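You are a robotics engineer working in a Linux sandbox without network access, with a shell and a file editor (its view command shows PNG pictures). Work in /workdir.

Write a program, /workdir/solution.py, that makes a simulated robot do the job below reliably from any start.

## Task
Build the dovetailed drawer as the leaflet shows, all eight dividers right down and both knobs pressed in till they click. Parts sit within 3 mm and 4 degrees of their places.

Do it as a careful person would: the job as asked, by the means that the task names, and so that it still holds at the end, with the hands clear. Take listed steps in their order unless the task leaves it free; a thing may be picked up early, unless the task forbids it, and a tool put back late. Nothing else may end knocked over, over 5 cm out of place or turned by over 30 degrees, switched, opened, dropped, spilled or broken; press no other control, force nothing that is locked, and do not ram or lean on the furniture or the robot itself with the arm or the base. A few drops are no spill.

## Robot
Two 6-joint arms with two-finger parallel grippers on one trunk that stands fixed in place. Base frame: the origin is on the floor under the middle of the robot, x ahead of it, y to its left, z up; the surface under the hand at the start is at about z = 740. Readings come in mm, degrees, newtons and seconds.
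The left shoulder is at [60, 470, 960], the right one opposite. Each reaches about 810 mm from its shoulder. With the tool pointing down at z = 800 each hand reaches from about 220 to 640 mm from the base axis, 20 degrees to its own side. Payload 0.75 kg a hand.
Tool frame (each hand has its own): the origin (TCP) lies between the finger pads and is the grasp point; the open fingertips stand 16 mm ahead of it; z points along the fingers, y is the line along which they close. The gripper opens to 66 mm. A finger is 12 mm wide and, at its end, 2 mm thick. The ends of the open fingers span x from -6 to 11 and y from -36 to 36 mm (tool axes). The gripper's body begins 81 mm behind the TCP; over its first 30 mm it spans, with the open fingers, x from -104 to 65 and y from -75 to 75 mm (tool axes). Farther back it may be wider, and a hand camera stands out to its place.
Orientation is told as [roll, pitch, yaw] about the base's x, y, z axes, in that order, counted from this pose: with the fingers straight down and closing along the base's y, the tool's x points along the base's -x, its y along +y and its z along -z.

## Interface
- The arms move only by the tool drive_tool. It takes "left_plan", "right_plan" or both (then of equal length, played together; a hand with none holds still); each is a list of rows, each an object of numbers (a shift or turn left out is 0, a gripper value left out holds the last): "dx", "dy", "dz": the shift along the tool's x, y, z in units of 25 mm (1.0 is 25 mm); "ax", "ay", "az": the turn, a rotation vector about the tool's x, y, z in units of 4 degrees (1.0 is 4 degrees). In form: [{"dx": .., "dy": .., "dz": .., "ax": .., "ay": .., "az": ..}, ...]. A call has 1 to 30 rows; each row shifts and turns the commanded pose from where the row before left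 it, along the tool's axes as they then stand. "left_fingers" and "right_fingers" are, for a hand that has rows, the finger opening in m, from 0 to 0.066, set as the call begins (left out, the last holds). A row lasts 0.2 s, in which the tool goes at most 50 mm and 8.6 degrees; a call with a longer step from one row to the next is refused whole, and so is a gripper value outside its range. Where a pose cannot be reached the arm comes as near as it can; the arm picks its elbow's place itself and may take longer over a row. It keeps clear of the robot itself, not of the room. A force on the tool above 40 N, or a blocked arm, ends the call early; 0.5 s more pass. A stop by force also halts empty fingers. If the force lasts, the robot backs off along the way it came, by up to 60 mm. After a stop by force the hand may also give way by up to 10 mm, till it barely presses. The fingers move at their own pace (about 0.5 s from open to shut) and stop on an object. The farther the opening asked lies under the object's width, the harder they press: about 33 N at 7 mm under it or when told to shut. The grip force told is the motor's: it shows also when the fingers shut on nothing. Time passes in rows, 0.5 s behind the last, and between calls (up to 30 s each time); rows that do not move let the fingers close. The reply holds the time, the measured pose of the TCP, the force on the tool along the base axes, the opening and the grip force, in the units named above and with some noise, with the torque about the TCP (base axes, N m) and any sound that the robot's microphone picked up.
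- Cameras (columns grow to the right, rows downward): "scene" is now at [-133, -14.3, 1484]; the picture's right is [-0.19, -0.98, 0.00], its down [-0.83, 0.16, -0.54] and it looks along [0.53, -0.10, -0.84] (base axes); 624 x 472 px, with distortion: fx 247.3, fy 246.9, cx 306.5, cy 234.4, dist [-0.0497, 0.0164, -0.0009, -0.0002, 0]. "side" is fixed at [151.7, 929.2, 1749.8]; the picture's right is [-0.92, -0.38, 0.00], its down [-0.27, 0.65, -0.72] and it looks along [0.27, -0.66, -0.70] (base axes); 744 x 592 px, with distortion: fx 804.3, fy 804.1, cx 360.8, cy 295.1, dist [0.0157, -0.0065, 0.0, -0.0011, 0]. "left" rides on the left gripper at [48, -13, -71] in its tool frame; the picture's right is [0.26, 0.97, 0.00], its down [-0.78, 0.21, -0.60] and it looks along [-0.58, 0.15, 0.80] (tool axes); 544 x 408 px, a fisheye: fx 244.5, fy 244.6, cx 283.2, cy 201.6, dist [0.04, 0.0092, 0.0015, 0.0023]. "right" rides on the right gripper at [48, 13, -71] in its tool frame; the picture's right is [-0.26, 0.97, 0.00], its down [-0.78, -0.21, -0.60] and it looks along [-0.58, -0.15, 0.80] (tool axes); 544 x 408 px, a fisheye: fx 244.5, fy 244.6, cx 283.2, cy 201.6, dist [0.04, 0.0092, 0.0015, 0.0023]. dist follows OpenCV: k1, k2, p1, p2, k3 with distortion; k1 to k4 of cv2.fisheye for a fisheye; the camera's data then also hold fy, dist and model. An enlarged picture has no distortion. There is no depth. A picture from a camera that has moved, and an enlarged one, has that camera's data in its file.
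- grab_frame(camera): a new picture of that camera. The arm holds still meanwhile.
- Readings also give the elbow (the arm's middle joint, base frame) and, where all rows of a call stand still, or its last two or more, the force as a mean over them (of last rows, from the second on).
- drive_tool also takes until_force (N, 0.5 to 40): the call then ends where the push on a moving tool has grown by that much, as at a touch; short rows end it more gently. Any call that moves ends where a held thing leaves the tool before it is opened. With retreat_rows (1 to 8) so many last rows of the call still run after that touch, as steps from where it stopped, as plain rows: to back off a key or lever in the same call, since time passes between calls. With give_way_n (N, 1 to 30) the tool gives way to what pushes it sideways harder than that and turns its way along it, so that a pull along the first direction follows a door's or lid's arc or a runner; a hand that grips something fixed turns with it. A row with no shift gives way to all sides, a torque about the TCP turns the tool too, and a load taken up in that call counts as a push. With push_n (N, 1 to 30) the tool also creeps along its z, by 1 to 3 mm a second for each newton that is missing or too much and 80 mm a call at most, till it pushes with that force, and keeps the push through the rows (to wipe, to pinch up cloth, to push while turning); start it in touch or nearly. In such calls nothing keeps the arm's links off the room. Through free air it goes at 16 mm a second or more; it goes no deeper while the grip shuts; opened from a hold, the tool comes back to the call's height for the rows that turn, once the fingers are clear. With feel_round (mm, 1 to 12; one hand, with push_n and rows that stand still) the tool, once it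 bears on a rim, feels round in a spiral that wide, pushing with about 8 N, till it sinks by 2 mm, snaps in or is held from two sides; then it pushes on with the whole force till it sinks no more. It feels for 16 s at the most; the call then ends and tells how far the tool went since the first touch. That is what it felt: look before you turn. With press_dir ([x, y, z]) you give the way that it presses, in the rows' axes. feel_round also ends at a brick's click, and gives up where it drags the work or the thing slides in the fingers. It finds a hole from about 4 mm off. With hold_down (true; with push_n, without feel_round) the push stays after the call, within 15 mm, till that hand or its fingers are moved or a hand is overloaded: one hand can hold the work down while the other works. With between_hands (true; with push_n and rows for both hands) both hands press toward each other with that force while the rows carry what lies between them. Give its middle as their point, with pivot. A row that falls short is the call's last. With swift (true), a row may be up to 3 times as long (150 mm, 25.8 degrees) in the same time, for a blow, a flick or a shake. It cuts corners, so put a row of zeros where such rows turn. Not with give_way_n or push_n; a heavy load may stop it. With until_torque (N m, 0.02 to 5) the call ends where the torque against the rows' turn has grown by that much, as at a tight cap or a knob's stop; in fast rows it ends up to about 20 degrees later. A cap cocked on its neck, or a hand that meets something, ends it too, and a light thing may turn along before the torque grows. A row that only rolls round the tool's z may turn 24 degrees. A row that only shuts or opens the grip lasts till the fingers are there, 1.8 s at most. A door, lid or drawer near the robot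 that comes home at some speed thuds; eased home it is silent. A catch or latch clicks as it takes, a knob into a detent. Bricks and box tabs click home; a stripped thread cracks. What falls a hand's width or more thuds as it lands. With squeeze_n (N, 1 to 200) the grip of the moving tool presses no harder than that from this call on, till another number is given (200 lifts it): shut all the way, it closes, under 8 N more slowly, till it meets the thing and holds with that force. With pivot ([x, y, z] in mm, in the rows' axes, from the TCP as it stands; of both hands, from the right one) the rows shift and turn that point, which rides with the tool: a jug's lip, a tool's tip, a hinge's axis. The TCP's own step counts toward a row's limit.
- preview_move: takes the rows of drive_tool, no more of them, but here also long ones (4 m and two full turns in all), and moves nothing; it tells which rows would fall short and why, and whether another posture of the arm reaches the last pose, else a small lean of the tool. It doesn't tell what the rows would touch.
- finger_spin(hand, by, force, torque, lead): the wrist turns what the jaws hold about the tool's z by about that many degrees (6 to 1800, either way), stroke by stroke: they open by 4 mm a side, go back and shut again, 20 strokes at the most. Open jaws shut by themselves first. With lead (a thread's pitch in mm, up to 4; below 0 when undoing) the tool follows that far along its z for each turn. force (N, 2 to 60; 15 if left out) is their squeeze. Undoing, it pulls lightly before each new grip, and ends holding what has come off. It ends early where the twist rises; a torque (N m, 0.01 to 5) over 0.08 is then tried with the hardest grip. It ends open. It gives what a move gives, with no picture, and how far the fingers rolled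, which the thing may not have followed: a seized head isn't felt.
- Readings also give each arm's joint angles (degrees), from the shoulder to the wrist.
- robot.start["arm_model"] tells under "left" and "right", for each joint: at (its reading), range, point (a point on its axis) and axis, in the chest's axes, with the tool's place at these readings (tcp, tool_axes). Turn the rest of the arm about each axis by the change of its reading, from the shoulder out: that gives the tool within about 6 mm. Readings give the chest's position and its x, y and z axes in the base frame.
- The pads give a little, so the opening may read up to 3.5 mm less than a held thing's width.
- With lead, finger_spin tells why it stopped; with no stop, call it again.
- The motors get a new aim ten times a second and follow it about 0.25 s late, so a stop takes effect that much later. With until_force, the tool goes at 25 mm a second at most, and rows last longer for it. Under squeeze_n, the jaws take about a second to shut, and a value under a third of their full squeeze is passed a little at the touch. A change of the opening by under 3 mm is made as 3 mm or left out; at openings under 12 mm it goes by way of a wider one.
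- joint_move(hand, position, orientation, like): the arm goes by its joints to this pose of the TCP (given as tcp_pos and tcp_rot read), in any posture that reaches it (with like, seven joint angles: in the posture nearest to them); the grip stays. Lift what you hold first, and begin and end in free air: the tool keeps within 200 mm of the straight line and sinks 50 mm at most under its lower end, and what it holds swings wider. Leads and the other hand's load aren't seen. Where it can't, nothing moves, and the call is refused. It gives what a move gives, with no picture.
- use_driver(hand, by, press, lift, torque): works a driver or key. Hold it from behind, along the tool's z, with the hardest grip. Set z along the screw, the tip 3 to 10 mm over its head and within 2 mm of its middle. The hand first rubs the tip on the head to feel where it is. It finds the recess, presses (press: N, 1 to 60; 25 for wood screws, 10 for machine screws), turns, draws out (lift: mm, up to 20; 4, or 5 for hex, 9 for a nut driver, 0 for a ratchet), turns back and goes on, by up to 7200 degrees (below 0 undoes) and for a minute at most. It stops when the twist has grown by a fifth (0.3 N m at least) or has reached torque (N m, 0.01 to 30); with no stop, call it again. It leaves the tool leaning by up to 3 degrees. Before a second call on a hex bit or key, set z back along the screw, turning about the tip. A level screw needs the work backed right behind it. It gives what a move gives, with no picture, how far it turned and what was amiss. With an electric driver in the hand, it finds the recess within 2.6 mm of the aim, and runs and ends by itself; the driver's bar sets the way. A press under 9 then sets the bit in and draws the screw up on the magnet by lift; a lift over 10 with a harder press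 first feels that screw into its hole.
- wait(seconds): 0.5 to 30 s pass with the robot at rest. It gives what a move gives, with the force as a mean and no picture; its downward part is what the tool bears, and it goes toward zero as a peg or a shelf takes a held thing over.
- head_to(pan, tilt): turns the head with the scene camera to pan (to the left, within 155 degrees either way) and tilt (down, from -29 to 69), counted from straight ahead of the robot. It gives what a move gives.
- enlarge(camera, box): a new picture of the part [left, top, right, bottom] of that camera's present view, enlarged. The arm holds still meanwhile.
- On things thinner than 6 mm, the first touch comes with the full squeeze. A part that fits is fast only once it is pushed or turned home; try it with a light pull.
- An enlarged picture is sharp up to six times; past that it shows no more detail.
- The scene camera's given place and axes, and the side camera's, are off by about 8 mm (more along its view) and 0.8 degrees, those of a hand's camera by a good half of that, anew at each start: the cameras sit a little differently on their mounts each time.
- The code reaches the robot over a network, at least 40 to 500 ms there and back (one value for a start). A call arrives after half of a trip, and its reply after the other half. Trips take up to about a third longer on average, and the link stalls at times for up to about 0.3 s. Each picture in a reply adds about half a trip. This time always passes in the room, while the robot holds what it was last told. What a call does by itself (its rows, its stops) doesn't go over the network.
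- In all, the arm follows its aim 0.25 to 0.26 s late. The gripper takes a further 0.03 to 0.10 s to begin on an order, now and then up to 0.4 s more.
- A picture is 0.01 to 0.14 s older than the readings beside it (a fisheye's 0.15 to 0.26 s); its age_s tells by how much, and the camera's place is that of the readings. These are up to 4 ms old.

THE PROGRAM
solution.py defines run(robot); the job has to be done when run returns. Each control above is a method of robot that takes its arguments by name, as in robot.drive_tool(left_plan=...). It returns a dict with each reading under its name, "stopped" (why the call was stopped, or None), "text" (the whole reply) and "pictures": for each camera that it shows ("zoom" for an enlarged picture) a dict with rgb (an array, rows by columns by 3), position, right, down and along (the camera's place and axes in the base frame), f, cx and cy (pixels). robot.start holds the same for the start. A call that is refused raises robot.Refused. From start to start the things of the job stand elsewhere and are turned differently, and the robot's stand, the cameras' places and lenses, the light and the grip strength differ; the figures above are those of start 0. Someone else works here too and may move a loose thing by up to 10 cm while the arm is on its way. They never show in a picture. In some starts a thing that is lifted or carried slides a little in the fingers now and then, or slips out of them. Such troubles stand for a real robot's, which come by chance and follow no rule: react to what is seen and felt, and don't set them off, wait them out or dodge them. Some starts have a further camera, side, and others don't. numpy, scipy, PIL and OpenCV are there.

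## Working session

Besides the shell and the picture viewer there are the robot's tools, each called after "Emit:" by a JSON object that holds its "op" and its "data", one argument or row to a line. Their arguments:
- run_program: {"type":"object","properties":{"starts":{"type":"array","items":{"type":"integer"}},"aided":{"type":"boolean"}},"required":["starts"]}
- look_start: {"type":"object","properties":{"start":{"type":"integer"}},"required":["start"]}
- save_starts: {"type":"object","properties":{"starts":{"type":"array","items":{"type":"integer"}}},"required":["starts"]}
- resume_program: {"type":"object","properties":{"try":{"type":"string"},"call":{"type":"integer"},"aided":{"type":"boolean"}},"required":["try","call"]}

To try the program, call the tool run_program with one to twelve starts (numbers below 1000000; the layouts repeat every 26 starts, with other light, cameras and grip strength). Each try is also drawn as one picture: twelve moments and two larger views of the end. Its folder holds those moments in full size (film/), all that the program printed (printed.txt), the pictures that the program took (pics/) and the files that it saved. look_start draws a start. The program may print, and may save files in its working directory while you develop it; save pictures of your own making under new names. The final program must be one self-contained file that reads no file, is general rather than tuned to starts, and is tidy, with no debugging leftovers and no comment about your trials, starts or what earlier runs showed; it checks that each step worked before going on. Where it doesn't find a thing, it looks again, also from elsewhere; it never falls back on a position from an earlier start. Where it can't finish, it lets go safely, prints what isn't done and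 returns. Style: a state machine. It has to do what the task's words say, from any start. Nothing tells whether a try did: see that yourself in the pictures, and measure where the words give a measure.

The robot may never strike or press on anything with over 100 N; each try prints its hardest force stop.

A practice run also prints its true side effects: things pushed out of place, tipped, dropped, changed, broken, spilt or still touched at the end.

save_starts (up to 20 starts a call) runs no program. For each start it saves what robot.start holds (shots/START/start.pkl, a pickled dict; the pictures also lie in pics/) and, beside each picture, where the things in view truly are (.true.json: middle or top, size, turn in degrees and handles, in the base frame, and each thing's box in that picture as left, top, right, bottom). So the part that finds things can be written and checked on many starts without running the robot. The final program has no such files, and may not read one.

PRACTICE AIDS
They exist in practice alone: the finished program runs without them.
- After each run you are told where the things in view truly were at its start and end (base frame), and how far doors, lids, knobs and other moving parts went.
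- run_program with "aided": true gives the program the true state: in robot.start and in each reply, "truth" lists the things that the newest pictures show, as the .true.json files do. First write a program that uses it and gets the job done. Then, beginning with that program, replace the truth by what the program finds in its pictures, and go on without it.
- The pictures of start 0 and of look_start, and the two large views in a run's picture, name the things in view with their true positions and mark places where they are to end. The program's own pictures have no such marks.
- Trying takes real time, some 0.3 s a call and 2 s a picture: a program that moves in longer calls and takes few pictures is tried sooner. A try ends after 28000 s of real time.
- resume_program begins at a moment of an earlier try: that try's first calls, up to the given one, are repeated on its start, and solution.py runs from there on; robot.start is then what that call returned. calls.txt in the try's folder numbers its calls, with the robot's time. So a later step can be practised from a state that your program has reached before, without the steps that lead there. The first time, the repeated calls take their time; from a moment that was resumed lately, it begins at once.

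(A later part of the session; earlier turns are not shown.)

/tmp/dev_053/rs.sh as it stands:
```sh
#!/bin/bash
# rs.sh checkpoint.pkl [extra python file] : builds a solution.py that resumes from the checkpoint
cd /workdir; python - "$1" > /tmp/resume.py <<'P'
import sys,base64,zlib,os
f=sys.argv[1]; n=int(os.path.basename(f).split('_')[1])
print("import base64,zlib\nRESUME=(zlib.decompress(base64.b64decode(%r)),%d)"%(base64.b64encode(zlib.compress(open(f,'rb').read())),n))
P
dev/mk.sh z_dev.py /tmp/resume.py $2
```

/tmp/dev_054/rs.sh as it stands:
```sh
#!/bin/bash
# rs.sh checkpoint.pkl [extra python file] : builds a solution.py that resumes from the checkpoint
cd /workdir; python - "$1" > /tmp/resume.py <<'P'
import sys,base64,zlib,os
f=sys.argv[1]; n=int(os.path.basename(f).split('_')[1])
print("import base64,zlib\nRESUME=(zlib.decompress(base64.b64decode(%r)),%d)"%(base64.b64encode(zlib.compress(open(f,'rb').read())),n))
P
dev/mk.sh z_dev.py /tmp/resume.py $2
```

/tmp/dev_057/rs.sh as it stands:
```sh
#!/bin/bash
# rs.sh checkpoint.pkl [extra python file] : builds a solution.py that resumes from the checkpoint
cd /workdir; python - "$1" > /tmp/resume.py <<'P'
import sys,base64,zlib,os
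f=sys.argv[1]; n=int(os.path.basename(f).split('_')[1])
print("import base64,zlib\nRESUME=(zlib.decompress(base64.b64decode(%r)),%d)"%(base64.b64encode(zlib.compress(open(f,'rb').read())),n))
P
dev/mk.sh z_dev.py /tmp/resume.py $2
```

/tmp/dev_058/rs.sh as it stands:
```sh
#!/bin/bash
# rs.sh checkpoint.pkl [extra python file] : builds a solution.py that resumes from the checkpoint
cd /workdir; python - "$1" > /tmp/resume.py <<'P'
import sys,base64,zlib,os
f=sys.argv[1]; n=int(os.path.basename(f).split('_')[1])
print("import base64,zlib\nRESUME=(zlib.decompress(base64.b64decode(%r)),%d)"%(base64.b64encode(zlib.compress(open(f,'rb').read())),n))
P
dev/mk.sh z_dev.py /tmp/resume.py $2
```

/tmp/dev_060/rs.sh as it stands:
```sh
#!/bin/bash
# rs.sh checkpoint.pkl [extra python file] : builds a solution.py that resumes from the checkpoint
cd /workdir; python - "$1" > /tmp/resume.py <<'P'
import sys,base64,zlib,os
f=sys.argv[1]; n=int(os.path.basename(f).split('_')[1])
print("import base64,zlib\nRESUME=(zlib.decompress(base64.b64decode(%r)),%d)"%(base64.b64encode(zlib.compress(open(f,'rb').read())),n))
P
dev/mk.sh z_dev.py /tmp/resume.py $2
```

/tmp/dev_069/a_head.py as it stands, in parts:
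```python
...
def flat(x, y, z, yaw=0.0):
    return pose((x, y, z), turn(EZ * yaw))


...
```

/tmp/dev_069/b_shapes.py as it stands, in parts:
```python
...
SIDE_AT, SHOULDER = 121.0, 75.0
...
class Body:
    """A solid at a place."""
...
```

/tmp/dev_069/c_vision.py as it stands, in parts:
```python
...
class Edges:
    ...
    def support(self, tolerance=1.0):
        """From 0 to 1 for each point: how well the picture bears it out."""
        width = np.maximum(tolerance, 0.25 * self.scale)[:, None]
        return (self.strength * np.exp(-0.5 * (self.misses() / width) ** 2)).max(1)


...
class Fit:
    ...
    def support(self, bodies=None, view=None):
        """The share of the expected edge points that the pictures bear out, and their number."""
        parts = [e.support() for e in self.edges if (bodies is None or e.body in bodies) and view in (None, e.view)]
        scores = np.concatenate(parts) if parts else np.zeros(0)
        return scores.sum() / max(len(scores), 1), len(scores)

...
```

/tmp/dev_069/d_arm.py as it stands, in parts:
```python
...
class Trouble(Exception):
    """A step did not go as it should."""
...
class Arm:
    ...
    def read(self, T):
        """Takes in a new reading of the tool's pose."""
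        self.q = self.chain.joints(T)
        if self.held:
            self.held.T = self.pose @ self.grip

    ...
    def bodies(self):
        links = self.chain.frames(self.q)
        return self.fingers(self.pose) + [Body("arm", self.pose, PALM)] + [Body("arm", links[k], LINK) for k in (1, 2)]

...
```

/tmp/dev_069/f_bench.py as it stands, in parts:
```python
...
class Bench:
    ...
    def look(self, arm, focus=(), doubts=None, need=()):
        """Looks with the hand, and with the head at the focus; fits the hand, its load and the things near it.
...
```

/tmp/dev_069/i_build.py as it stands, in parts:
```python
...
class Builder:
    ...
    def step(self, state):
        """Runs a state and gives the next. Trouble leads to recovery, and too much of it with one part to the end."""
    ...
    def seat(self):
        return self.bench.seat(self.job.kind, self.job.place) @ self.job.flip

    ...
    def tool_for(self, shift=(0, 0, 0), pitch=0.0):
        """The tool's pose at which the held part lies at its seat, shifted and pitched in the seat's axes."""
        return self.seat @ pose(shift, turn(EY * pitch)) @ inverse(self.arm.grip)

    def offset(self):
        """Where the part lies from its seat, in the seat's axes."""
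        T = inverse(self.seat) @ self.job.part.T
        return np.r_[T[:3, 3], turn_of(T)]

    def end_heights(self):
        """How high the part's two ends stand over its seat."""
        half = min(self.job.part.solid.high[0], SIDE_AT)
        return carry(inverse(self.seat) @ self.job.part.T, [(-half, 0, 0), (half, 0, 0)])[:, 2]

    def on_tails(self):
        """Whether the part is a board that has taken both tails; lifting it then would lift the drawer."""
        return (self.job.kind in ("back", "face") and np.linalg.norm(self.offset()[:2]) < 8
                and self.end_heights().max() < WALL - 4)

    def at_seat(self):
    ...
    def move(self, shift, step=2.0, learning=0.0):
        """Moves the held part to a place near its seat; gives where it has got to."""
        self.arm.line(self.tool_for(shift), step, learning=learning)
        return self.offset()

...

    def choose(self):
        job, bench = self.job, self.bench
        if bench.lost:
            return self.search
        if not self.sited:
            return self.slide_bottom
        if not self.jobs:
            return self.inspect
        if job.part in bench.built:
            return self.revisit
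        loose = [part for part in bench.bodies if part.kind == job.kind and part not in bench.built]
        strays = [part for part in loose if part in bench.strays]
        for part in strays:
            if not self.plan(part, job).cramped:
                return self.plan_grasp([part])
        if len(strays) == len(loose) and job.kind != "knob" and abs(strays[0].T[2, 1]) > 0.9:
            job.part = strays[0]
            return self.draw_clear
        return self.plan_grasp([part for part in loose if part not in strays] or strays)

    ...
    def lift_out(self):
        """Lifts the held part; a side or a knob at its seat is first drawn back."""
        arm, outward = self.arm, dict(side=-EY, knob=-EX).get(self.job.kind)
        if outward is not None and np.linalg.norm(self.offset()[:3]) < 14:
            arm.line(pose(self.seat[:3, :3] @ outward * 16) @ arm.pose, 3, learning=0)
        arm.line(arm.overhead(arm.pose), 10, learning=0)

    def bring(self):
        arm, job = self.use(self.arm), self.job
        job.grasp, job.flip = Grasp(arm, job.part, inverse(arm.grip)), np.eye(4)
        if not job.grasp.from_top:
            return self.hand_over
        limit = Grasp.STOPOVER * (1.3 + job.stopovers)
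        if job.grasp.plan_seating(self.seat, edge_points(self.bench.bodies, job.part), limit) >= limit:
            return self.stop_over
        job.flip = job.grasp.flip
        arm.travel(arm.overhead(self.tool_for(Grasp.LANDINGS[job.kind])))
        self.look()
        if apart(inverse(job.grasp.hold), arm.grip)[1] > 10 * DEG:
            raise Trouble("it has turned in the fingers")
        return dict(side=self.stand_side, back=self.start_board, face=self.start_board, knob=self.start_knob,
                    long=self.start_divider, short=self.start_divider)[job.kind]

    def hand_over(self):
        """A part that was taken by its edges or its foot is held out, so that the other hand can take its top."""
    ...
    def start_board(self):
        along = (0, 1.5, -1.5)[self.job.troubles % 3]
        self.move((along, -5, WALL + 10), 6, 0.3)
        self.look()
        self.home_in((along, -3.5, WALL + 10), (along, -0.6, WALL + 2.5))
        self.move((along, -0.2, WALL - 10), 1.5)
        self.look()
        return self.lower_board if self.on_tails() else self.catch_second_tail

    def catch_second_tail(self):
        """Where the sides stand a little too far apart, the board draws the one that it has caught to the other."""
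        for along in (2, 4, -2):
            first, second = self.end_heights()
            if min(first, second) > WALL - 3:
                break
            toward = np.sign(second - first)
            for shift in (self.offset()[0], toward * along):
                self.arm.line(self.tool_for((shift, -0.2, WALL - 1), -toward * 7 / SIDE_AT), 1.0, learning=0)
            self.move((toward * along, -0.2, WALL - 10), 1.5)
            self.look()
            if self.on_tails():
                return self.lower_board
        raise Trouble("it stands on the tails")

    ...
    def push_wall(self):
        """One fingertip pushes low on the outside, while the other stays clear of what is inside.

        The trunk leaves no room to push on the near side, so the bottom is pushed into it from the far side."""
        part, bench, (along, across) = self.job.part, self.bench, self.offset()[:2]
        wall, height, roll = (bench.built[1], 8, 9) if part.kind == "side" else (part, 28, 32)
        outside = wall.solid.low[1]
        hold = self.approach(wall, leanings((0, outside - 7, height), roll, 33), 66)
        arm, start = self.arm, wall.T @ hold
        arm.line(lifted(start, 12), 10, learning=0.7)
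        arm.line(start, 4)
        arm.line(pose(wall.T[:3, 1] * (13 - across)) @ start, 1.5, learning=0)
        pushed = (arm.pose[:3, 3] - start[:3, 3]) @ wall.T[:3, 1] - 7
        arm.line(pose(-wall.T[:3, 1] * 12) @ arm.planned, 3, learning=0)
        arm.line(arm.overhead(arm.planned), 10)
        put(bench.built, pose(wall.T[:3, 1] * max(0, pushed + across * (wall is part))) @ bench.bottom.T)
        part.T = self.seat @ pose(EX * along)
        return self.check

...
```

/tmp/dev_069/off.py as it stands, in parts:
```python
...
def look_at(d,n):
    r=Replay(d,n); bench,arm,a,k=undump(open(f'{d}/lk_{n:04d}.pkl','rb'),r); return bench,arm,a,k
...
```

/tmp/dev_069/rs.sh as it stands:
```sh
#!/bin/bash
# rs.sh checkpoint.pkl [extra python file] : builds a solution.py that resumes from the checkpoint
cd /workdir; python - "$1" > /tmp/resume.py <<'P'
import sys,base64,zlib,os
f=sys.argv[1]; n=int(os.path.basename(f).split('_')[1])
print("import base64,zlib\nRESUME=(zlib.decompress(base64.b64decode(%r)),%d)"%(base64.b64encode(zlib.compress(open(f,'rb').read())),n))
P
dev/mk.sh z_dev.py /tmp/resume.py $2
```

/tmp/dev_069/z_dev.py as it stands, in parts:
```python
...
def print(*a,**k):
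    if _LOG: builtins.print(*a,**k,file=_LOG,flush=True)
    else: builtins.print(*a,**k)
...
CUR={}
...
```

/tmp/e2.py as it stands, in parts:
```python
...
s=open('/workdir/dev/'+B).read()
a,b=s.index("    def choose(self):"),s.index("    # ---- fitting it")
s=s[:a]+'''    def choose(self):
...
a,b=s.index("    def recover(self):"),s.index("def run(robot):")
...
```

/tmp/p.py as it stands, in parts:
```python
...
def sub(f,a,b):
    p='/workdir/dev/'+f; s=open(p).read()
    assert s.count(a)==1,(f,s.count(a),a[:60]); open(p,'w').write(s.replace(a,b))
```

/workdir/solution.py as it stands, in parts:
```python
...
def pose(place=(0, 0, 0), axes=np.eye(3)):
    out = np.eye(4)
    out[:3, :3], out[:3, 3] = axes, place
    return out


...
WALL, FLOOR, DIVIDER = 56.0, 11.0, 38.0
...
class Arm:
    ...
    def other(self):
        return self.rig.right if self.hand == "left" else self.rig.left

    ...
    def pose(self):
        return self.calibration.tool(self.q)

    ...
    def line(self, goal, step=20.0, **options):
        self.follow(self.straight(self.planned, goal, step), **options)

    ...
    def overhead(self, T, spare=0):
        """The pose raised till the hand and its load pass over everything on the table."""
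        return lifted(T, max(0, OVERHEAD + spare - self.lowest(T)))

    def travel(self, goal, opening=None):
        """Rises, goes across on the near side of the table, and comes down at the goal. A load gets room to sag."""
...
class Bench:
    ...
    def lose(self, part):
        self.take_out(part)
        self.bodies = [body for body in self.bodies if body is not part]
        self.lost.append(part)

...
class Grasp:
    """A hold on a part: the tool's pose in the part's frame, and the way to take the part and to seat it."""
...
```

```bash
cd /workdir; grep -n -A16 "def placed\|def clarity\|def support" dev/c_vision.py dev/b_shapes.py dev/e_find.py | cut -c1-190 | head -80; sed -n 150,334p dev/d_arm.py
```

```text
dev/c_vision.py:179:    def support(self, tolerance=1.0):
dev/c_vision.py-180-        """From 0 to 1 for each point: how well the picture bears it out."""
dev/c_vision.py-181-        width = np.maximum(tolerance, 0.25 * self.scale)[:, None]
dev/c_vision.py-182-        return (self.strength * np.exp(-0.5 * (self.misses() / width) ** 2)).max(1)
dev/c_vision.py-183-
dev/c_vision.py-184-
dev/c_vision.py-185-def leeway(shift=0.0, turn_deg=0.0):
dev/c_vision.py-186-    """Freedoms along and about three axes, each column as long as its likely size."""
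dev/c_vision.py-187-    sizes = np.r_[np.ones(3) * shift, np.ones(3) * turn_deg * DEG]
dev/c_vision.py-188-    return np.diag(sizes)[:, sizes > 0]
dev/c_vision.py-189-
dev/c_vision.py-190-
dev/c_vision.py-191-class Fit:
dev/c_vision.py-192-    """Moves bodies and cameras, within given freedoms, till the bodies' edges lie on the pictures' edges."""
dev/c_vision.py-193-
dev/c_vision.py-194-    def __init__(self, views, bodies, others=()):
dev/c_vision.py-195-        self.views, self.bodies = list(views), list(bodies)
--
dev/c_vision.py:324:    def support(self, bodies=None, view=None):
dev/c_vision.py-325-        """The share of the expected edge points that the pictures bear out, and their number."""
dev/c_vision.py-326-        parts = [e.support() for e in self.edges if (bodies is None or e.body in bodies) and view in (None, e.view)]
dev/c_vision.py-327-        scores = np.concatenate(parts) if parts else np.zeros(0)
dev/c_vision.py-328-        return scores.sum() / max(len(scores), 1), len(scores)
dev/c_vision.py-329-
dev/c_vision.py:330:    def placed(self, bodies, axes=(0, 1)):
dev/c_vision.py-331-        """The support of the edges that fix the bodies' place along each of these axes of the first: the least."""
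dev/c_vision.py-332-        parts = [e for e in self.edges if e.body in bodies]
dev/c_vision.py-333-        if not parts:
dev/c_vision.py-334-            return 0.6
dev/c_vision.py-335-        weights = (np.vstack([e.facing for e in parts]) @ bodies[0].T[:3, axes]) ** 2
dev/c_vision.py-336-        return ((np.concatenate([e.support() for e in parts]) @ weights + 3) / (weights.sum(0) + 5)).min()
--
dev/b_shapes.py:204:def clarity(body):
dev/b_shapes.py-205-    """How well the edges of a body show, as against those of a board: a knob's are round and faint."""
dev/b_shapes.py-206-    return 0.7 if body.kind == "knob" else 1.0
dev/b_shapes.py-207-
dev/b_shapes.py-208-
dev/b_shapes.py-209-def span(part, hold):
dev/b_shapes.py-210-    """How far apart the pads are on a part, with the tool at this pose in the part's frame."""
dev/b_shapes.py-211-    return part.solid.high[2] if abs(hold[2, 1]) > 0.7 and part.kind != "knob" else THICKNESS[part.kind]
        return self.rig.reply[self.hand + "_finger_force"]

    def grips(self, part):
        return -4.5 < self.opening - span(part, inverse(part.T) @ self.pose) < 1.5

    def read(self, T):
        """Takes in a new reading of the tool's pose."""
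        self.q = self.chain.joints(T)
        if self.held:
            self.held.T = self.pose @ self.grip

    def read_camera(self, T):
        """Takes in the camera's pose, which is newer than the last reading; the two agree on average."""
        self.pictures += 1
        seen = inverse(tool_pose(self.rig.reply, self.hand)) @ T
        self.given_mount = between(self.given_mount, seen, 1 / self.pictures)
        self.read(T @ inverse(self.given_mount))

    def fingers(self, T, solids=FINGERS, kind="arm"):
        return [Body(kind, T @ pose(EY * side * self.opening / 2), solids[side]) for side in (-1, 1)]

    def bodies(self):
        links = self.chain.frames(self.q)
        return self.fingers(self.pose) + [Body("arm", self.pose, PALM)] + [Body("arm", links[k], LINK) for k in (1, 2)]

    def aim_for(self, q, heading):
        """The commanded pose that brings the joints to these readings when they come in these directions."""
        upper, fore = np.sin(np.cumsum(q[1:3]))
        load = 0.55 * upper + 0.45 * fore
        sag = np.array([0, 1.9 * load, 0.4, 0, 0, 0])
        friction = np.array([0.12, 0.25 + 1.15 * load, 0.43, 0.13, 0.16, 0.15])
        return nudged(self.chain.tool(q - (sag - heading * friction) * DEG), self.bias)

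    def send(self, aims, opening=None, **options):
        """Plays commanded poses; gives the reason if the arm was stopped."""
        rows = []
        for aim in aims:
            start, (distance, angle) = self.aim, apart(self.aim, aim)
            count = int(max(distance / 48, angle / (8.3 * DEG))) + 1
            for k in range(1, count + 1):
                step = inverse(self.aim) @ between(start, aim, k / count)
                rows.append(dict(zip(("dx", "dy", "dz", "ax", "ay", "az"),
                                     np.r_[step[:3, 3] / 25, turn_of(step) / (4 * DEG)].tolist())))
                self.aim = between(start, aim, k / count)
        if opening is not None:
            options[self.hand + "_fingers"] = float(np.clip(opening, 0, 66)) / 1000
        for k in range(0, len(rows), 30):
            reply = self.rig.call("drive_tool", **{self.hand + "_plan": rows[k:k + 30]}, **options)
            if reply["stopped"] or "out of reach" in reply["text"]:
                self.wanted, self.aim = self.q, self.chain.tool(self.q)
                return reply["stopped"] or "out of reach"
        return None

    def follow(self, path, opening=None, learning=0.3):
        """Goes through these joint readings, one a row. Coming down in free air, it learns by how much it misses."""
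        aims = []
        for q in path:
            moves = np.abs(q - self.wanted) > self.STILL
            self.heading = np.where(moves, np.sign(q - self.wanted), self.heading)
            self.wanted = np.where(moves, q, self.wanted)
            aims.append(self.aim_for(q, self.heading))
        self.wanted = path[-1]
        stopped = self.send(aims + aims[-1:], opening)
        if stopped:
            raise Trouble(f"the {self.hand} arm was stopped: {stopped}")
        if self.heading[1] > 0:
            miss = twist(self.chain.tool(self.q), self.chain.tool(self.wanted))
            self.bias = np.clip(self.bias + learning * miss, -self.MOST_BIAS, self.MOST_BIAS)

    def straight(self, start, goal, step):
        """The joint readings along a straight line between true poses, so many mm apart."""
        distance, angle = apart(start, goal)
        count = int(max(distance, angle * 250) / step) + 1
        return [self.joints(between(start, goal, k / count)) for k in range(1, count + 1)]

    def joints(self, T):
        return np.clip(self.calibration.joints(self.in_reach(T)), JOINT_LOW, JOINT_HIGH)

    def line(self, goal, step=20.0, **options):
        self.follow(self.straight(self.planned, goal, step), **options)

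    def home_in(self, via, goal, tolerance, tries=5):
        """Comes to the goal by the same short way again and again, till it ends within the tolerance."""
        limits = np.r_[tolerance, tolerance, max(tolerance, 0.8), [0.7 * tolerance * DEG] * 3]
        for k in range(tries):
            self.follow(self.straight(self.planned, via, 5) + self.straight(via, goal, 1.5), learning=0)
            miss = twist(self.pose, self.planned)
            if np.abs(miss / limits).max() < 1 + k / 4 or miss[2] < -7:
                break
            self.bias = np.clip(self.bias + 0.6 * miss, -self.MOST_BIAS, self.MOST_BIAS)

    @staticmethod
    def miss_between(A, B):
        return np.linalg.norm(twist(A, B) * (1, 1, 0.5, 50, 50, 100))

    def in_reach(self, T):
        """The pose, drawn toward the shoulder where it lies too far out."""
        wrist = T[:3, 3] - T[:3, 2] * self.chain.palm - self.chain.shoulder
        return pose(-unit(wrist * (1, 1, 0)) * max(0, np.linalg.norm(wrist) - REACH - 8)) @ T

    def lowest(self, T):
        """The height of the lowest point of the fingers and their load, with the tool at this pose."""
        points = [carry(T, box([0], (-33, 33), [TIP]))] + ([Body(self.held.kind, T @ self.grip).corners()] if self.held else [])
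        return np.vstack(points)[:, 2].min()

    def overhead(self, T, spare=0):
        """The pose raised till the hand and its load pass over everything on the table."""
        return lifted(T, max(0, OVERHEAD + spare - self.lowest(T)))

    def travel(self, goal, opening=None):
        """Rises, goes across on the near side of the table, and comes down at the goal. A load gets room to sag."""
        start, spare = self.planned, 35 * bool(self.held)
        up, over = self.overhead(start, spare), self.overhead(goal, spare)
        marks = [up[:3, 3], over[:3, 3]]
        if np.linalg.norm(marks[0] - marks[1]) > 150:
            marks[1:1] = [np.r_[min(mark[0], 470), mark[1:]] for mark in marks]
        way = np.cumsum([0] + [np.linalg.norm(b - a) + 1e-6 for a, b in zip(marks, marks[1:])])
        swing = np.linspace(*(self.calibration.joints(self.in_reach(T)) for T in (up, over)), 9)
        yaws = np.unwrap([np.arctan2(*self.calibration.tool(q)[1::-1, 1]) for q in swing])
        yaw = yaws[-1] - yaws[0]
        count = int(max(way[-1] / 28, abs(yaw) / (5 * DEG), np.ptp(swing, axis=0).max() / (6 * DEG))) + 4
        path, shares = [], (1 - np.cos(np.linspace(0, np.pi, count)[1:])) / 2
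        for share in shares:
            axes = turn(EZ * yaw * share) @ between(up, pose(axes=turn(-EZ * yaw)) @ over, share)[:3, :3]
            place = np.array([np.interp(share * way[-1], way, axis) for axis in np.transpose(marks)])
            path.append(self.joints(self.overhead(pose(place, axes), spare)))
        if np.abs(np.diff(path, axis=0)).max() > 20 * DEG:
            # The wrist would flip over on that way, so the joints go evenly instead.
            evenly = swing[0] + np.outer(shares, swing[-1] - swing[0])
            path = [self.joints(self.overhead(self.calibration.tool(q), spare)) for q in evenly]
        self.follow(self.straight(start, up, 20.0) + path + self.straight(over, goal, 20.0), opening=opening)

    def withdraw(self):
        if apart(self.pose, self.rest)[0] > 40:
            self.travel(self.rest)

    def strain(self, T, height=0):
        """0 for a pose that is reached with ease, also from this height above it."""
        q = self.calibration.joints(T)
        wrist = np.linalg.norm(self.chain.frames(q)[4][:3, 3] - self.chain.shoulder)
        tightness = (1 - np.minimum(q - JOINT_LOW, JOINT_HIGH - q) / self.JOINT_MARGINS).clip(0)
        strain = (20 * (tightness ** 2).sum() + (max(0, wrist - REACH + 45) / 30) ** 2 + (max(0, wrist - REACH) / 2) ** 2
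                  + self.miss_between(self.calibration.tool(q.clip(JOINT_LOW, JOINT_HIGH)), T))
        return max(strain, self.strain(lifted(T, height))) if height and strain < 100 else strain

    def jump(self, goal):
        """Goes by the robot's own joint move, after which the commanded pose is known exactly."""
        q, self.bias = self.joints(goal), np.zeros(6)
        self.heading = np.where(np.abs(q - self.wanted) > 0.5 * DEG, np.sign(q - self.wanted), self.heading)
        aim = self.aim_for(q, self.heading)
        angles = Rotation.from_matrix(aim[:3, :3] @ DOWN).as_euler("xyz", degrees=True)
        self.rig.call("joint_move", hand=self.hand, position=aim[:3, 3].tolist(), orientation=angles.tolist(),
                      like=list(self.rig.reply[self.hand + "_joint angles"]))
        self.wanted, self.aim = q, aim

    def back_off(self, shift):
        """Leaves what the tool has pressed on, from wherever the robot's own pressing has left its aim."""
        self.send([pose(shift * share) @ self.aim for share in np.linspace(0.2, 1, 5)])
        self.jump(self.pose)

    def set_fingers(self, opening, rows=4):
        self.send([self.aim] * rows, opening)


class Rig:
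    """The robot with its newest readings."""

    def __init__(self, robot):
        self.robot, self.reply, self.clicks = robot, robot.start, 0
        self.left, self.right = self.arms = Arm(self, "left"), Arm(self, "right")

    def call(self, control, **arguments):
        try:
            self.reply = getattr(self.robot, control)(**arguments)
        except self.robot.Refused as refusal:
            raise Trouble(f"{control} was refused: {refusal}") from None
        self.clicks += "snap" in str(self.reply.get("heard"))
        for arm in self.arms:
            arm.read(tool_pose(self.reply, arm.hand))
        return self.reply

    def picture(self, camera, window=None):
        if window is None:
            return self.robot.grab_frame(camera=camera)["pictures"][camera]
        return self.robot.enlarge(camera=camera, box=[int(v) for v in window])["pictures"]["zoom"]
```

```bash
cd /workdir
cat > /tmp/v3.py <<'E'
exec(open('/workdir/dev/off.py').read())
import re
np.set_printoptions(precision=2)
for d in sorted(glob.glob('runs/060_*'))[int(sys.argv[1])::2]+sorted(glob.glob('runs/071_*'))[int(sys.argv[1])::2]:
    L=open(d+'/log.txt').read().split('\n'); out=[]
    for i,l in enumerate(L):
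        if re.match(r'\[\d+\] bring the (back|face)',l):
            n=[int(x.split()[1]) for x in L[i+1:i+4] if x.startswith('  look')]
            if not n: continue
            bench,arm,a,k=look_at(d,n[0])
            try: fit=bench.look(arm,*a,**k)
            except Trouble: continue
            out.append((l.split()[3],[round(float(fit.support([s])[0]),2) for s in bench.built if s.kind=='side']))
    # a side that is not there: the look after the far side's check, with a phantom near side
    n=[int(L[i+1].split()[1]) for i,l in enumerate(L) if re.match(r'\[\d+\] check the far',l) and L[i+1].startswith('  look')][-1]
    bench,arm,a,k=look_at(d,n); ph=Body('side',bench.bottom.T@flat(-SIDE_AT,0,0,-np.pi/2)); ph.place=flat(-SIDE_AT,0,0,-np.pi/2)
    bench.built.append(ph); bench.bodies.append(ph)
    try: fit=bench.look(arm,bench.built); out.append(('phantom',round(float(fit.support([ph])[0]),2)))
    except Trouble as e: out.append('phantom fails')
    print(d[5:],out,flush=True)
E
(python /tmp/v3.py 0 > /tmp/o0 2>&1 &  python /tmp/v3.py 1 > /tmp/o1 2>&1; wait); cat /tmp/o0 /tmp/o1
```

```text
060_start165 [('back', [0.81, 0.83]), ('face', [0.72, 0.83]), ('phantom', 0.03)]
060_start172 [('back', [0.85, 0.85]), ('face', [0.69, 0.81]), ('phantom', 0.03)]
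060_start177 [('back', [0.8, 0.82]), ('face', [0.77, 0.79]), ('phantom', 0.06)]
060_start179 [('back', [0.79, 0.85]), ('face', [0.79, 0.82]), ('phantom', 0.03)]
060_start181 [('back', [0.84, 0.87]), ('face', [0.81, 0.84]), ('phantom', 0.08)]
060_start183 [('back', [0.81, 0.84]), ('face', [0.81, 0.85]), 'phantom fails']
071_start185 [('back', [0.91, 0.83]), ('back', [0.87, 0.82]), 'phantom fails']
071_start202 [('back', [0.8, 0.78]), ('phantom', 0.07)]
060_start166 [('back', [0.86, 0.82]), ('face', [0.75, 0.83]), ('phantom', 0.1)]
060_start175 [('back', [0.84, 0.77]), ('face', [0.72, 0.83]), ('phantom', 0.05)]
060_start178 [('back', [0.85, 0.84]), ('face', [0.79, 0.83]), ('phantom', 0.03)]
060_start180 [('back', [0.83, 0.84]), ('face', [0.81, 0.81]), ('phantom', 0.06)]
060_start182 [('phantom', 0.06)]
060_start184 [('back', [0.66, 0.83]), ('face', [0.77, 0.81]), 'phantom fails']
071_start187 [('back', [0.81, 0.85]), ('back', [0.77, 0.84]), ('back', [0.71, 0.79]), ('phantom', 0.08)]
071_start206 [('back', [0.85, 0.83]), ('phantom', 0.12)]
```

```bash
cd /workdir; cat > /tmp/e1.py <<'E'
exec(open('/tmp/p.py').read())
f='dev/i_build.py'
sub(f,'''    def on_tails(self):
        """Whether the part is a board that has taken both tails; lifting it then would lift the drawer."""
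        return (self.job.kind in ("back", "face") and np.linalg.norm(self.offset()[:2]) < 8
                and self.end_heights().max() < WALL - 4)
''','''    def tails_taken(self):
        """How many tails the part has taken, if it is a board."""
        over_tails = self.job.kind in ("back", "face") and np.linalg.norm(self.offset()[:2]) < 8
        return over_tails * np.count_nonzero(self.end_heights() < WALL - 4)

    def on_tails(self):
        """Whether the part has taken both tails; lifting it then would lift the drawer."""
        return self.tails_taken() == 2

    def sides_astray(self):
        """Looks at the held part and the drawer; gives the sides that no longer show at their seats."""
        fit = self.bench.look(self.arm, [self.job.part, self.bench.bottom])
        return [part for part in self.bench.built if part.kind == "side" and fit.support([part])[0] < 0.45]
''')
sub(f,'''    def choose(self):
        job, bench = self.job, self.bench
        if bench.lost:
''','''    def choose(self):
        undone = [job for job in self.done if job.part not in self.bench.built]
        self.jobs, self.done = undone + self.jobs, [job for job in self.done if job not in undone]
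        job, bench = self.job, self.bench
        if bench.lost:
''')
sub(f,'''            arm.line(pose(self.seat[:3, :3] @ outward * 16) @ arm.pose, 3, learning=0)
        arm.line(arm.overhead(arm.pose), 10, learning=0)
''','''            arm.line(pose(self.seat[:3, :3] @ outward * 16) @ arm.pose, 3, learning=0)
        if self.tails_taken() == 1:
            self.rock_free()
        arm.line(arm.overhead(arm.pose), 10, learning=0)

    def rock_free(self):
        """A board that hangs askew on one tail is wedged: it is rocked while it rises level, till the side stays behind."""
        pitch = self.offset()[4]
        for _ in range(3):
            for k, share in enumerate((1, 0.75, 0.5, 0.25, 0, 0)):
                height = WALL + 1.5 * k - abs(pitch) * share * SIDE_AT
                self.arm.line(self.tool_for((0, 1.2 * (-1) ** k, height), pitch * share), 1.0, learning=0)
            with suppress(Missing):
                if not self.sides_astray():
                    return
''')
sub(f,'''        arm.travel(arm.overhead(self.tool_for(Grasp.LANDINGS[job.kind])))
        self.look()
''','''        arm.travel(arm.overhead(self.tool_for(Grasp.LANDINGS[job.kind])))
        if job.kind == "back" and job.troubles:
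            for side in self.sides_astray():
                self.bench.lose(side)
            if any(done.part not in self.bench.built for done in self.done):
                return self.stop_over
        self.look()
''')
sub(f,'along = (0, 1.5, -1.5)[self.job.troubles % 3]','along = (0, 0, 0, 1.2, -1.2)[self.job.troubles % 5]')
sub(f,'''        """Where the sides stand a little too far apart, the board draws the one that it has caught to the other."""
        for along in (2, 4, -2):
            first, second = self.end_heights()
            if min(first, second) > WALL - 3:
                break
            toward = np.sign(second - first)
            for shift in (self.offset()[0], toward * along):
                self.arm.line(self.tool_for((shift, -0.2, WALL - 1), -toward * 7 / SIDE_AT), 1.0, learning=0)
            self.move((toward * along, -0.2, WALL - 10), 1.5)
''','''        """The side that the board has caught leans with it, while the free end is tried at places along the other tail."""
        for along in (0, 2.5, -1.5, 4):
            if not self.tails_taken():
                break
            toward, aim = np.sign(np.diff(self.end_heights())[0]), self.offset()[0]
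            for _ in range(4):
                self.arm.line(self.tool_for((aim, -0.2, WALL - 1), -toward * 7 / SIDE_AT), 1.0, learning=0)
                miss = self.offset()[0] - toward * along
                if abs(miss) < 0.7:
                    break
                aim -= 0.9 * miss
            self.move((aim, -0.2, WALL - 10), 1.5)
''')
sub(f,'''        wall, height, roll = (bench.built[1], 8, 9) if part.kind == "side" else (part, 28, 32)
''','''        far_side = max(bench.built, key=lambda body: body.place[0, 3])
        wall, height, roll = (far_side, 8, 9) if part.kind == "side" else (part, 28, 32)
''')
E
python /tmp/e1.py; grep -n "built\[" dev/*.py; dev/rs.sh runs/071_start202/ck_0156_catch_second_tail.pkl /tmp/xs.py; python -m py_compile solution.py
```

```text
dev/i_build.py:567:        wall, height, roll = (bench.built[1], 8, 9) if part.kind == "side" else (part, 28, 32)
2620 ../solution.py
Traceback (most recent call last):
  File "/tmp/e1.py", line 3, in <module>
    sub(f,'''    def on_tails(self):
    ~~~^^^^^^^^^^^^^^^^^^^^^^^^^^^^^
            """Whether the part is a board that has taken both tails; lifting it then would lift the drawer."""
            ^^^^^^^^^^^^^^^^^^^^^^^^^^^^^^^^^^^^^^^^^^^^^^^^^^^^^^^^^^^^^^^^^^^^^^^^^^^^^^^^^^^^^^^^^^^^^^^^^^^
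    ...<14 lines>...
            return [part for part in self.bench.built if part.kind == "side" and fit.support([part])[0] < 0.45]
            ^^^^^^^^^^^^^^^^^^^^^^^^^^^^^^^^^^^^^^^^^^^^^^^^^^^^^^^^^^^^^^^^^^^^^^^^^^^^^^^^^^^^^^^^^^^^^^^^^^^
    ''')
    ^^^^
  File "<string>", line 3, in sub
FileNotFoundError: [Errno 2] No such file or directory: '/workdir/dev/dev/i_build.py'
```

Emit:
{"op": "resume_program", "data": {
  "try": "071_start202",
  "call": 156
}}

```text
start 202: the program ran to its end; ended at 366 s after 29 calls; force stops 0; side effects: none; picture: runs/072_start202/film.png
truly, at the start (base frame, mm): oak drawer bottom middle [432.0, -37.0, 745.0], turned 36.0 degrees; dovetailed side middle [540.0, 143.0, 768.0], turned -94.0 degrees; dovetailed side middle [580.0, -210.0, 768.0], turned 79.0 degrees; ash back board middle [511.0, 376.0, 768.0], turned -14.0 degrees; walnut face board middle [545.0, -500.0, 768.0], turned -176.0 degrees; long divider middle [511.0, 282.0, 767.0], turned -12.0 degrees; long divider middle [504.0, 247.0, 767.0], turned -12.0 degrees; long divider middle [497.0, 213.0, 767.0], turned -12.0 degrees; short divider middle [408.0, -277.0, 767.0], turned 4.0 degrees; short divider middle [411.0, -312.0, 767.0], turned 4.0 degrees; short divider middle [413.0, -346.0, 767.0], turned 4.0 degrees; short divider middle [415.0, -381.0, 767.0], turned 4.0 degrees; short divider middle [417.0, -416.0, 767.0], turned 4.0 degrees; turned knob middle [716.0, -304.0, 760.0], turned -70.0 degrees; turned knob middle [736.0, -361.0, 760.0], turned -70.0 degrees; wide grooved holder middle [413.0, -346.0, 749.0], turned -86.0 degrees
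truly, at the end (base frame, mm): oak drawer bottom middle [370.0, -12.0, 745.0], turned 10.0 degrees; dovetailed side middle [490.0, 8.0, 768.0], turned -171.0 degrees; dovetailed side middle [250.0, -32.0, 768.0], turned 10.0 degrees; ash back board middle [357.0, 70.0, 768.0], turned -170.0 degrees; walnut face board middle [545.0, -500.0, 768.0], turned -176.0 degrees; long divider middle [511.0, 282.0, 767.0], turned -12.0 degrees; long divider middle [504.0, 247.0, 767.0], turned -12.0 degrees; long divider middle [497.0, 213.0, 767.0], turned -12.0 degrees; short divider middle [408.0, -277.0, 767.0], turned 4.0 degrees; short divider middle [411.0, -312.0, 767.0], turned 4.0 degrees; short divider middle [413.0, -346.0, 767.0], turned 4.0 degrees; short divider middle [415.0, -381.0, 767.0], turned 4.0 degrees; short divider middle [417.0, -416.0, 767.0], turned 4.0 degrees; turned knob middle [716.0, -304.0, 760.0], turned -70.0 degrees; turned knob middle [736.0, -361.0, 760.0], turned -70.0 degrees; narrow grooved holder middle [504.0, 247.0, 749.0], turned -102.0 degrees
END real 43 left 11 []
```

```bash
cd /workdir; sed -i "s#f='dev/i_build.py'#f='i_build.py'#" /tmp/e1.py; python /tmp/e1.py && grep -n "built\[" dev/*.py; dev/rs.sh runs/071_start202/ck_0156_catch_second_tail.pkl /tmp/xs.py; python -m py_compile solution.py; grep -c rock_free solution.py
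```

```text
2653 ../solution.py
2
```

Emit:
{"op": "resume_program", "data": {
  "try": "071_start202",
  "call": 156
}}

```text
start 202: the program ran to its end; ended at 347 s after 19 calls; force stops 0; side effects: none; picture: runs/073_start202/film.png
truly, at the start (base frame, mm): oak drawer bottom middle [432.0, -37.0, 745.0], turned 36.0 degrees; dovetailed side middle [540.0, 143.0, 768.0], turned -94.0 degrees; dovetailed side middle [580.0, -210.0, 768.0], turned 79.0 degrees; ash back board middle [511.0, 376.0, 768.0], turned -14.0 degrees; walnut face board middle [545.0, -500.0, 768.0], turned -176.0 degrees; long divider middle [511.0, 282.0, 767.0], turned -12.0 degrees; long divider middle [504.0, 247.0, 767.0], turned -12.0 degrees; long divider middle [497.0, 213.0, 767.0], turned -12.0 degrees; short divider middle [408.0, -277.0, 767.0], turned 4.0 degrees; short divider middle [411.0, -312.0, 767.0], turned 4.0 degrees; short divider middle [413.0, -346.0, 767.0], turned 4.0 degrees; short divider middle [415.0, -381.0, 767.0], turned 4.0 degrees; short divider middle [417.0, -416.0, 767.0], turned 4.0 degrees; turned knob middle [716.0, -304.0, 760.0], turned -70.0 degrees; turned knob middle [736.0, -361.0, 760.0], turned -70.0 degrees; wide grooved holder middle [413.0, -346.0, 749.0], turned -86.0 degrees
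truly, at the end (base frame, mm): oak drawer bottom middle [370.0, -13.0, 745.0], turned 9.0 degrees; dovetailed side middle [490.0, 5.0, 768.0], turned -171.0 degrees; dovetailed side middle [250.0, -32.0, 768.0], turned 9.0 degrees; ash back board middle [358.0, 69.0, 768.0], turned -171.0 degrees; walnut face board middle [545.0, -500.0, 768.0], turned -176.0 degrees; long divider middle [511.0, 282.0, 767.0], turned -12.0 degrees; long divider middle [504.0, 247.0, 767.0], turned -12.0 degrees; long divider middle [497.0, 213.0, 767.0], turned -12.0 degrees; short divider middle [408.0, -277.0, 767.0], turned 4.0 degrees; short divider middle [411.0, -312.0, 767.0], turned 4.0 degrees; short divider middle [413.0, -346.0, 767.0], turned 4.0 degrees; short divider middle [415.0, -381.0, 767.0], turned 4.0 degrees; short divider middle [417.0, -416.0, 767.0], turned 4.0 degrees; turned knob middle [716.0, -304.0, 760.0], turned -70.0 degrees; turned knob middle [736.0, -361.0, 760.0], turned -70.0 degrees; narrow grooved holder middle [504.0, 247.0, 749.0], turned -102.0 degrees
END real 26 left 11 []
```

```bash
cd /workdir; cut -c1-200 runs/073_start202/log.txt | head -24
cat > /tmp/xr.py <<'E'
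STOP=lambda b,s: len(b.done)>CUR.setdefault('d',len(b.done)) or b.rig.robot.n>400
def PATCH(b,state):
    # wedge it as hard as can be, then recover
    def wedge():
        for along in (4,5):
            for shift in (b.offset()[0], along):
                b.arm.line(b.tool_for((shift, -0.2, WALL - 1), -7 / SIDE_AT), 1.0, learning=0)
            b.move((along, -0.2, WALL - 10), 1.5); b.look()
        raise Trouble('forced')
    b.step(wedge)
    return b.recover
E
dev/rs.sh runs/071_start202/ck_0156_catch_second_tail.pkl /tmp/xr.py
```

```text
[156] catch_second_tail the back t=320 real=0
  move 157 l 10 miss [ 0.4 -0.8  0.1  0.1 -0.1  0.2] F [-2.0  1.0 -7.0] w 15.7  off [ 1.7  0.4 55.1 -0.1 -3.2  0.2]
  move 158 l 2 miss [ 0.5 -0.9  0.5 -0.0  0.1  0.3] F [-8.0  9.0 -0.0] w 15.7  off [ 0.3  0.7 55.5  0.0 -3.4  0.3]
  move 159 l 10 miss [ 0.9  0.6  0.0  0.1  0.0  0.3] F [  8.0 -10.0  -5.0] w 15.7  off [-0.4 -0.9 46.0 -0.1 -0.0  0.3]
  look 159 corr [-0.9 -0.1  0.1 -0.1  0.1 -0.0] sup 0.81 0.70 part 0.80/356 pl 0.71 foc 0.63 grip [-0.1  0.0  0.0  0.1 -0.4 -0.0]  off [ 0.4 -0.7 46.0 -0.1 -0.5  0.1] 3s
[161] lower_board the back t=327 real=7
  move 162 l 3 miss [ 0.4  0.4  1.5 -0.0  0.4  0.0] F [ 3.0 -2.0  2.0] w 15.7  off [-0.2 -0.8 37.3 -0.0 -0.4  0.0]
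  move 163 l 3 miss [ 0.8  0.7  0.6  0.3  0.1  0.1] F [ 3.0 -2.0  2.0] w 15.7  off [-0.8 -1.3 26.6 -0.3 -0.1  0.1]
  move 164 l 3 miss [ 0.8  0.5  0.2  0.2  0.1  0.1] F [ 2.0 -2.0  2.0] w 15.7  off [-0.8 -1.1 17.2 -0.3 -0.0  0.1]
  move 165 l 4 miss [ 0.8 -0.2 -0.3  0.1  0.2 -0.2] F [  9.0 -13.0  -6.0] w 15.7  off [-0.6 -3.3 16.6 -0.1 -0.2 -0.2]
  move 166 l 2 miss [ 0.4 -0.0  0.2  0.0  0.1  0.4] F [-7.0  9.0 -0.0] w 15.7  off [-0.4 -2.2 17.2 -0.0 -0.1  0.4]
  move 167 l 3 miss [ 0.4  0.2  0.6  0.0  0.0  0.3] F [ 2.0 -2.0  2.0] w 15.7  off [-0.4 -2.4  6.6 -0.0 -0.0  0.3]
  move 168 l 3 miss [ 0.5 -0.0  1.0  0.0 -0.0  0.2] F [ 3.0 -1.0  8.0] w 15.7  off [-0.5 -2.1 -1.0  0.0  0.0  0.2]
  move 169 l 6 miss [ 1.2  1.7  0.4  0.1  0.1  0.3] F [-8.0 13.0  0.0] w 15.7  off [-1.3  1.3 -0.6 -0.1 -0.1  0.3]
  look 169 corr [-0.8 -0.4  0.3 -0.1 -0.0  0.0] sup 0.86 0.79 part 0.85/389 pl 0.72 foc 0.75 grip [ 0.1 -0.0 -0.1 -0.1 -0.1  0.1]  off [-0.6 -0.4 -0.3  0.0 -0.3 -0.1] 3s
[171] release the back t=341 real=21
  move 173 l 6 miss [ 1.0 -0.2  0.9 -0.1 -0.0  0.5] F [-2.0  1.0 -6.0] w 37.7 
[173] check the back t=347 real=24
  look 173 corr [-0.6 -0.1  0.2 -0.1  0.1 -0.0] sup 0.84 0.81 part 0.89/417 pl 0.78 foc 0.76  2s
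checked the back [-0.7 -0.4 -0.1  0.1 -0.0 -0.1] [-0.1  0.0]  -> None
END real 26
2663 ../solution.py
```

Emit:
{"op": "resume_program", "data": {
  "try": "071_start202",
  "call": 156
}}

```text
start 202: the program ran to its end; ended at 386 s after 46 calls; force stops 0; side effects: none; picture: runs/074_start202/film.png
truly, at the start (base frame, mm): oak drawer bottom middle [432.0, -37.0, 745.0], turned 36.0 degrees; dovetailed side middle [540.0, 143.0, 768.0], turned -94.0 degrees; dovetailed side middle [580.0, -210.0, 768.0], turned 79.0 degrees; ash back board middle [511.0, 376.0, 768.0], turned -14.0 degrees; walnut face board middle [545.0, -500.0, 768.0], turned -176.0 degrees; long divider middle [511.0, 282.0, 767.0], turned -12.0 degrees; long divider middle [504.0, 247.0, 767.0], turned -12.0 degrees; long divider middle [497.0, 213.0, 767.0], turned -12.0 degrees; short divider middle [408.0, -277.0, 767.0], turned 4.0 degrees; short divider middle [411.0, -312.0, 767.0], turned 4.0 degrees; short divider middle [413.0, -346.0, 767.0], turned 4.0 degrees; short divider middle [415.0, -381.0, 767.0], turned 4.0 degrees; short divider middle [417.0, -416.0, 767.0], turned 4.0 degrees; turned knob middle [716.0, -304.0, 760.0], turned -70.0 degrees; turned knob middle [736.0, -361.0, 760.0], turned -70.0 degrees; wide grooved holder middle [413.0, -346.0, 749.0], turned -86.0 degrees
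truly, at the end (base frame, mm): oak drawer bottom middle [369.0, -11.0, 745.0], turned 10.0 degrees; dovetailed side middle [489.0, 9.0, 768.0], turned -170.0 degrees; dovetailed side middle [250.0, -32.0, 768.0], turned 10.0 degrees; ash back board middle [356.0, 71.0, 768.0], turned -170.0 degrees; walnut face board middle [545.0, -500.0, 768.0], turned -176.0 degrees; long divider middle [511.0, 282.0, 767.0], turned -12.0 degrees; long divider middle [504.0, 247.0, 767.0], turned -12.0 degrees; long divider middle [497.0, 213.0, 767.0], turned -12.0 degrees; short divider middle [408.0, -277.0, 767.0], turned 4.0 degrees; short divider middle [411.0, -312.0, 767.0], turned 4.0 degrees; short divider middle [413.0, -346.0, 767.0], turned 4.0 degrees; short divider middle [415.0, -381.0, 767.0], turned 4.0 degrees; short divider middle [417.0, -416.0, 767.0], turned 4.0 degrees; turned knob middle [716.0, -304.0, 760.0], turned -70.0 degrees; turned knob middle [736.0, -361.0, 760.0], turned -70.0 degrees; narrow grooved holder middle [504.0, 247.0, 749.0], turned -102.0 degrees
END real 76 left 11 [('the back', 1)]
```

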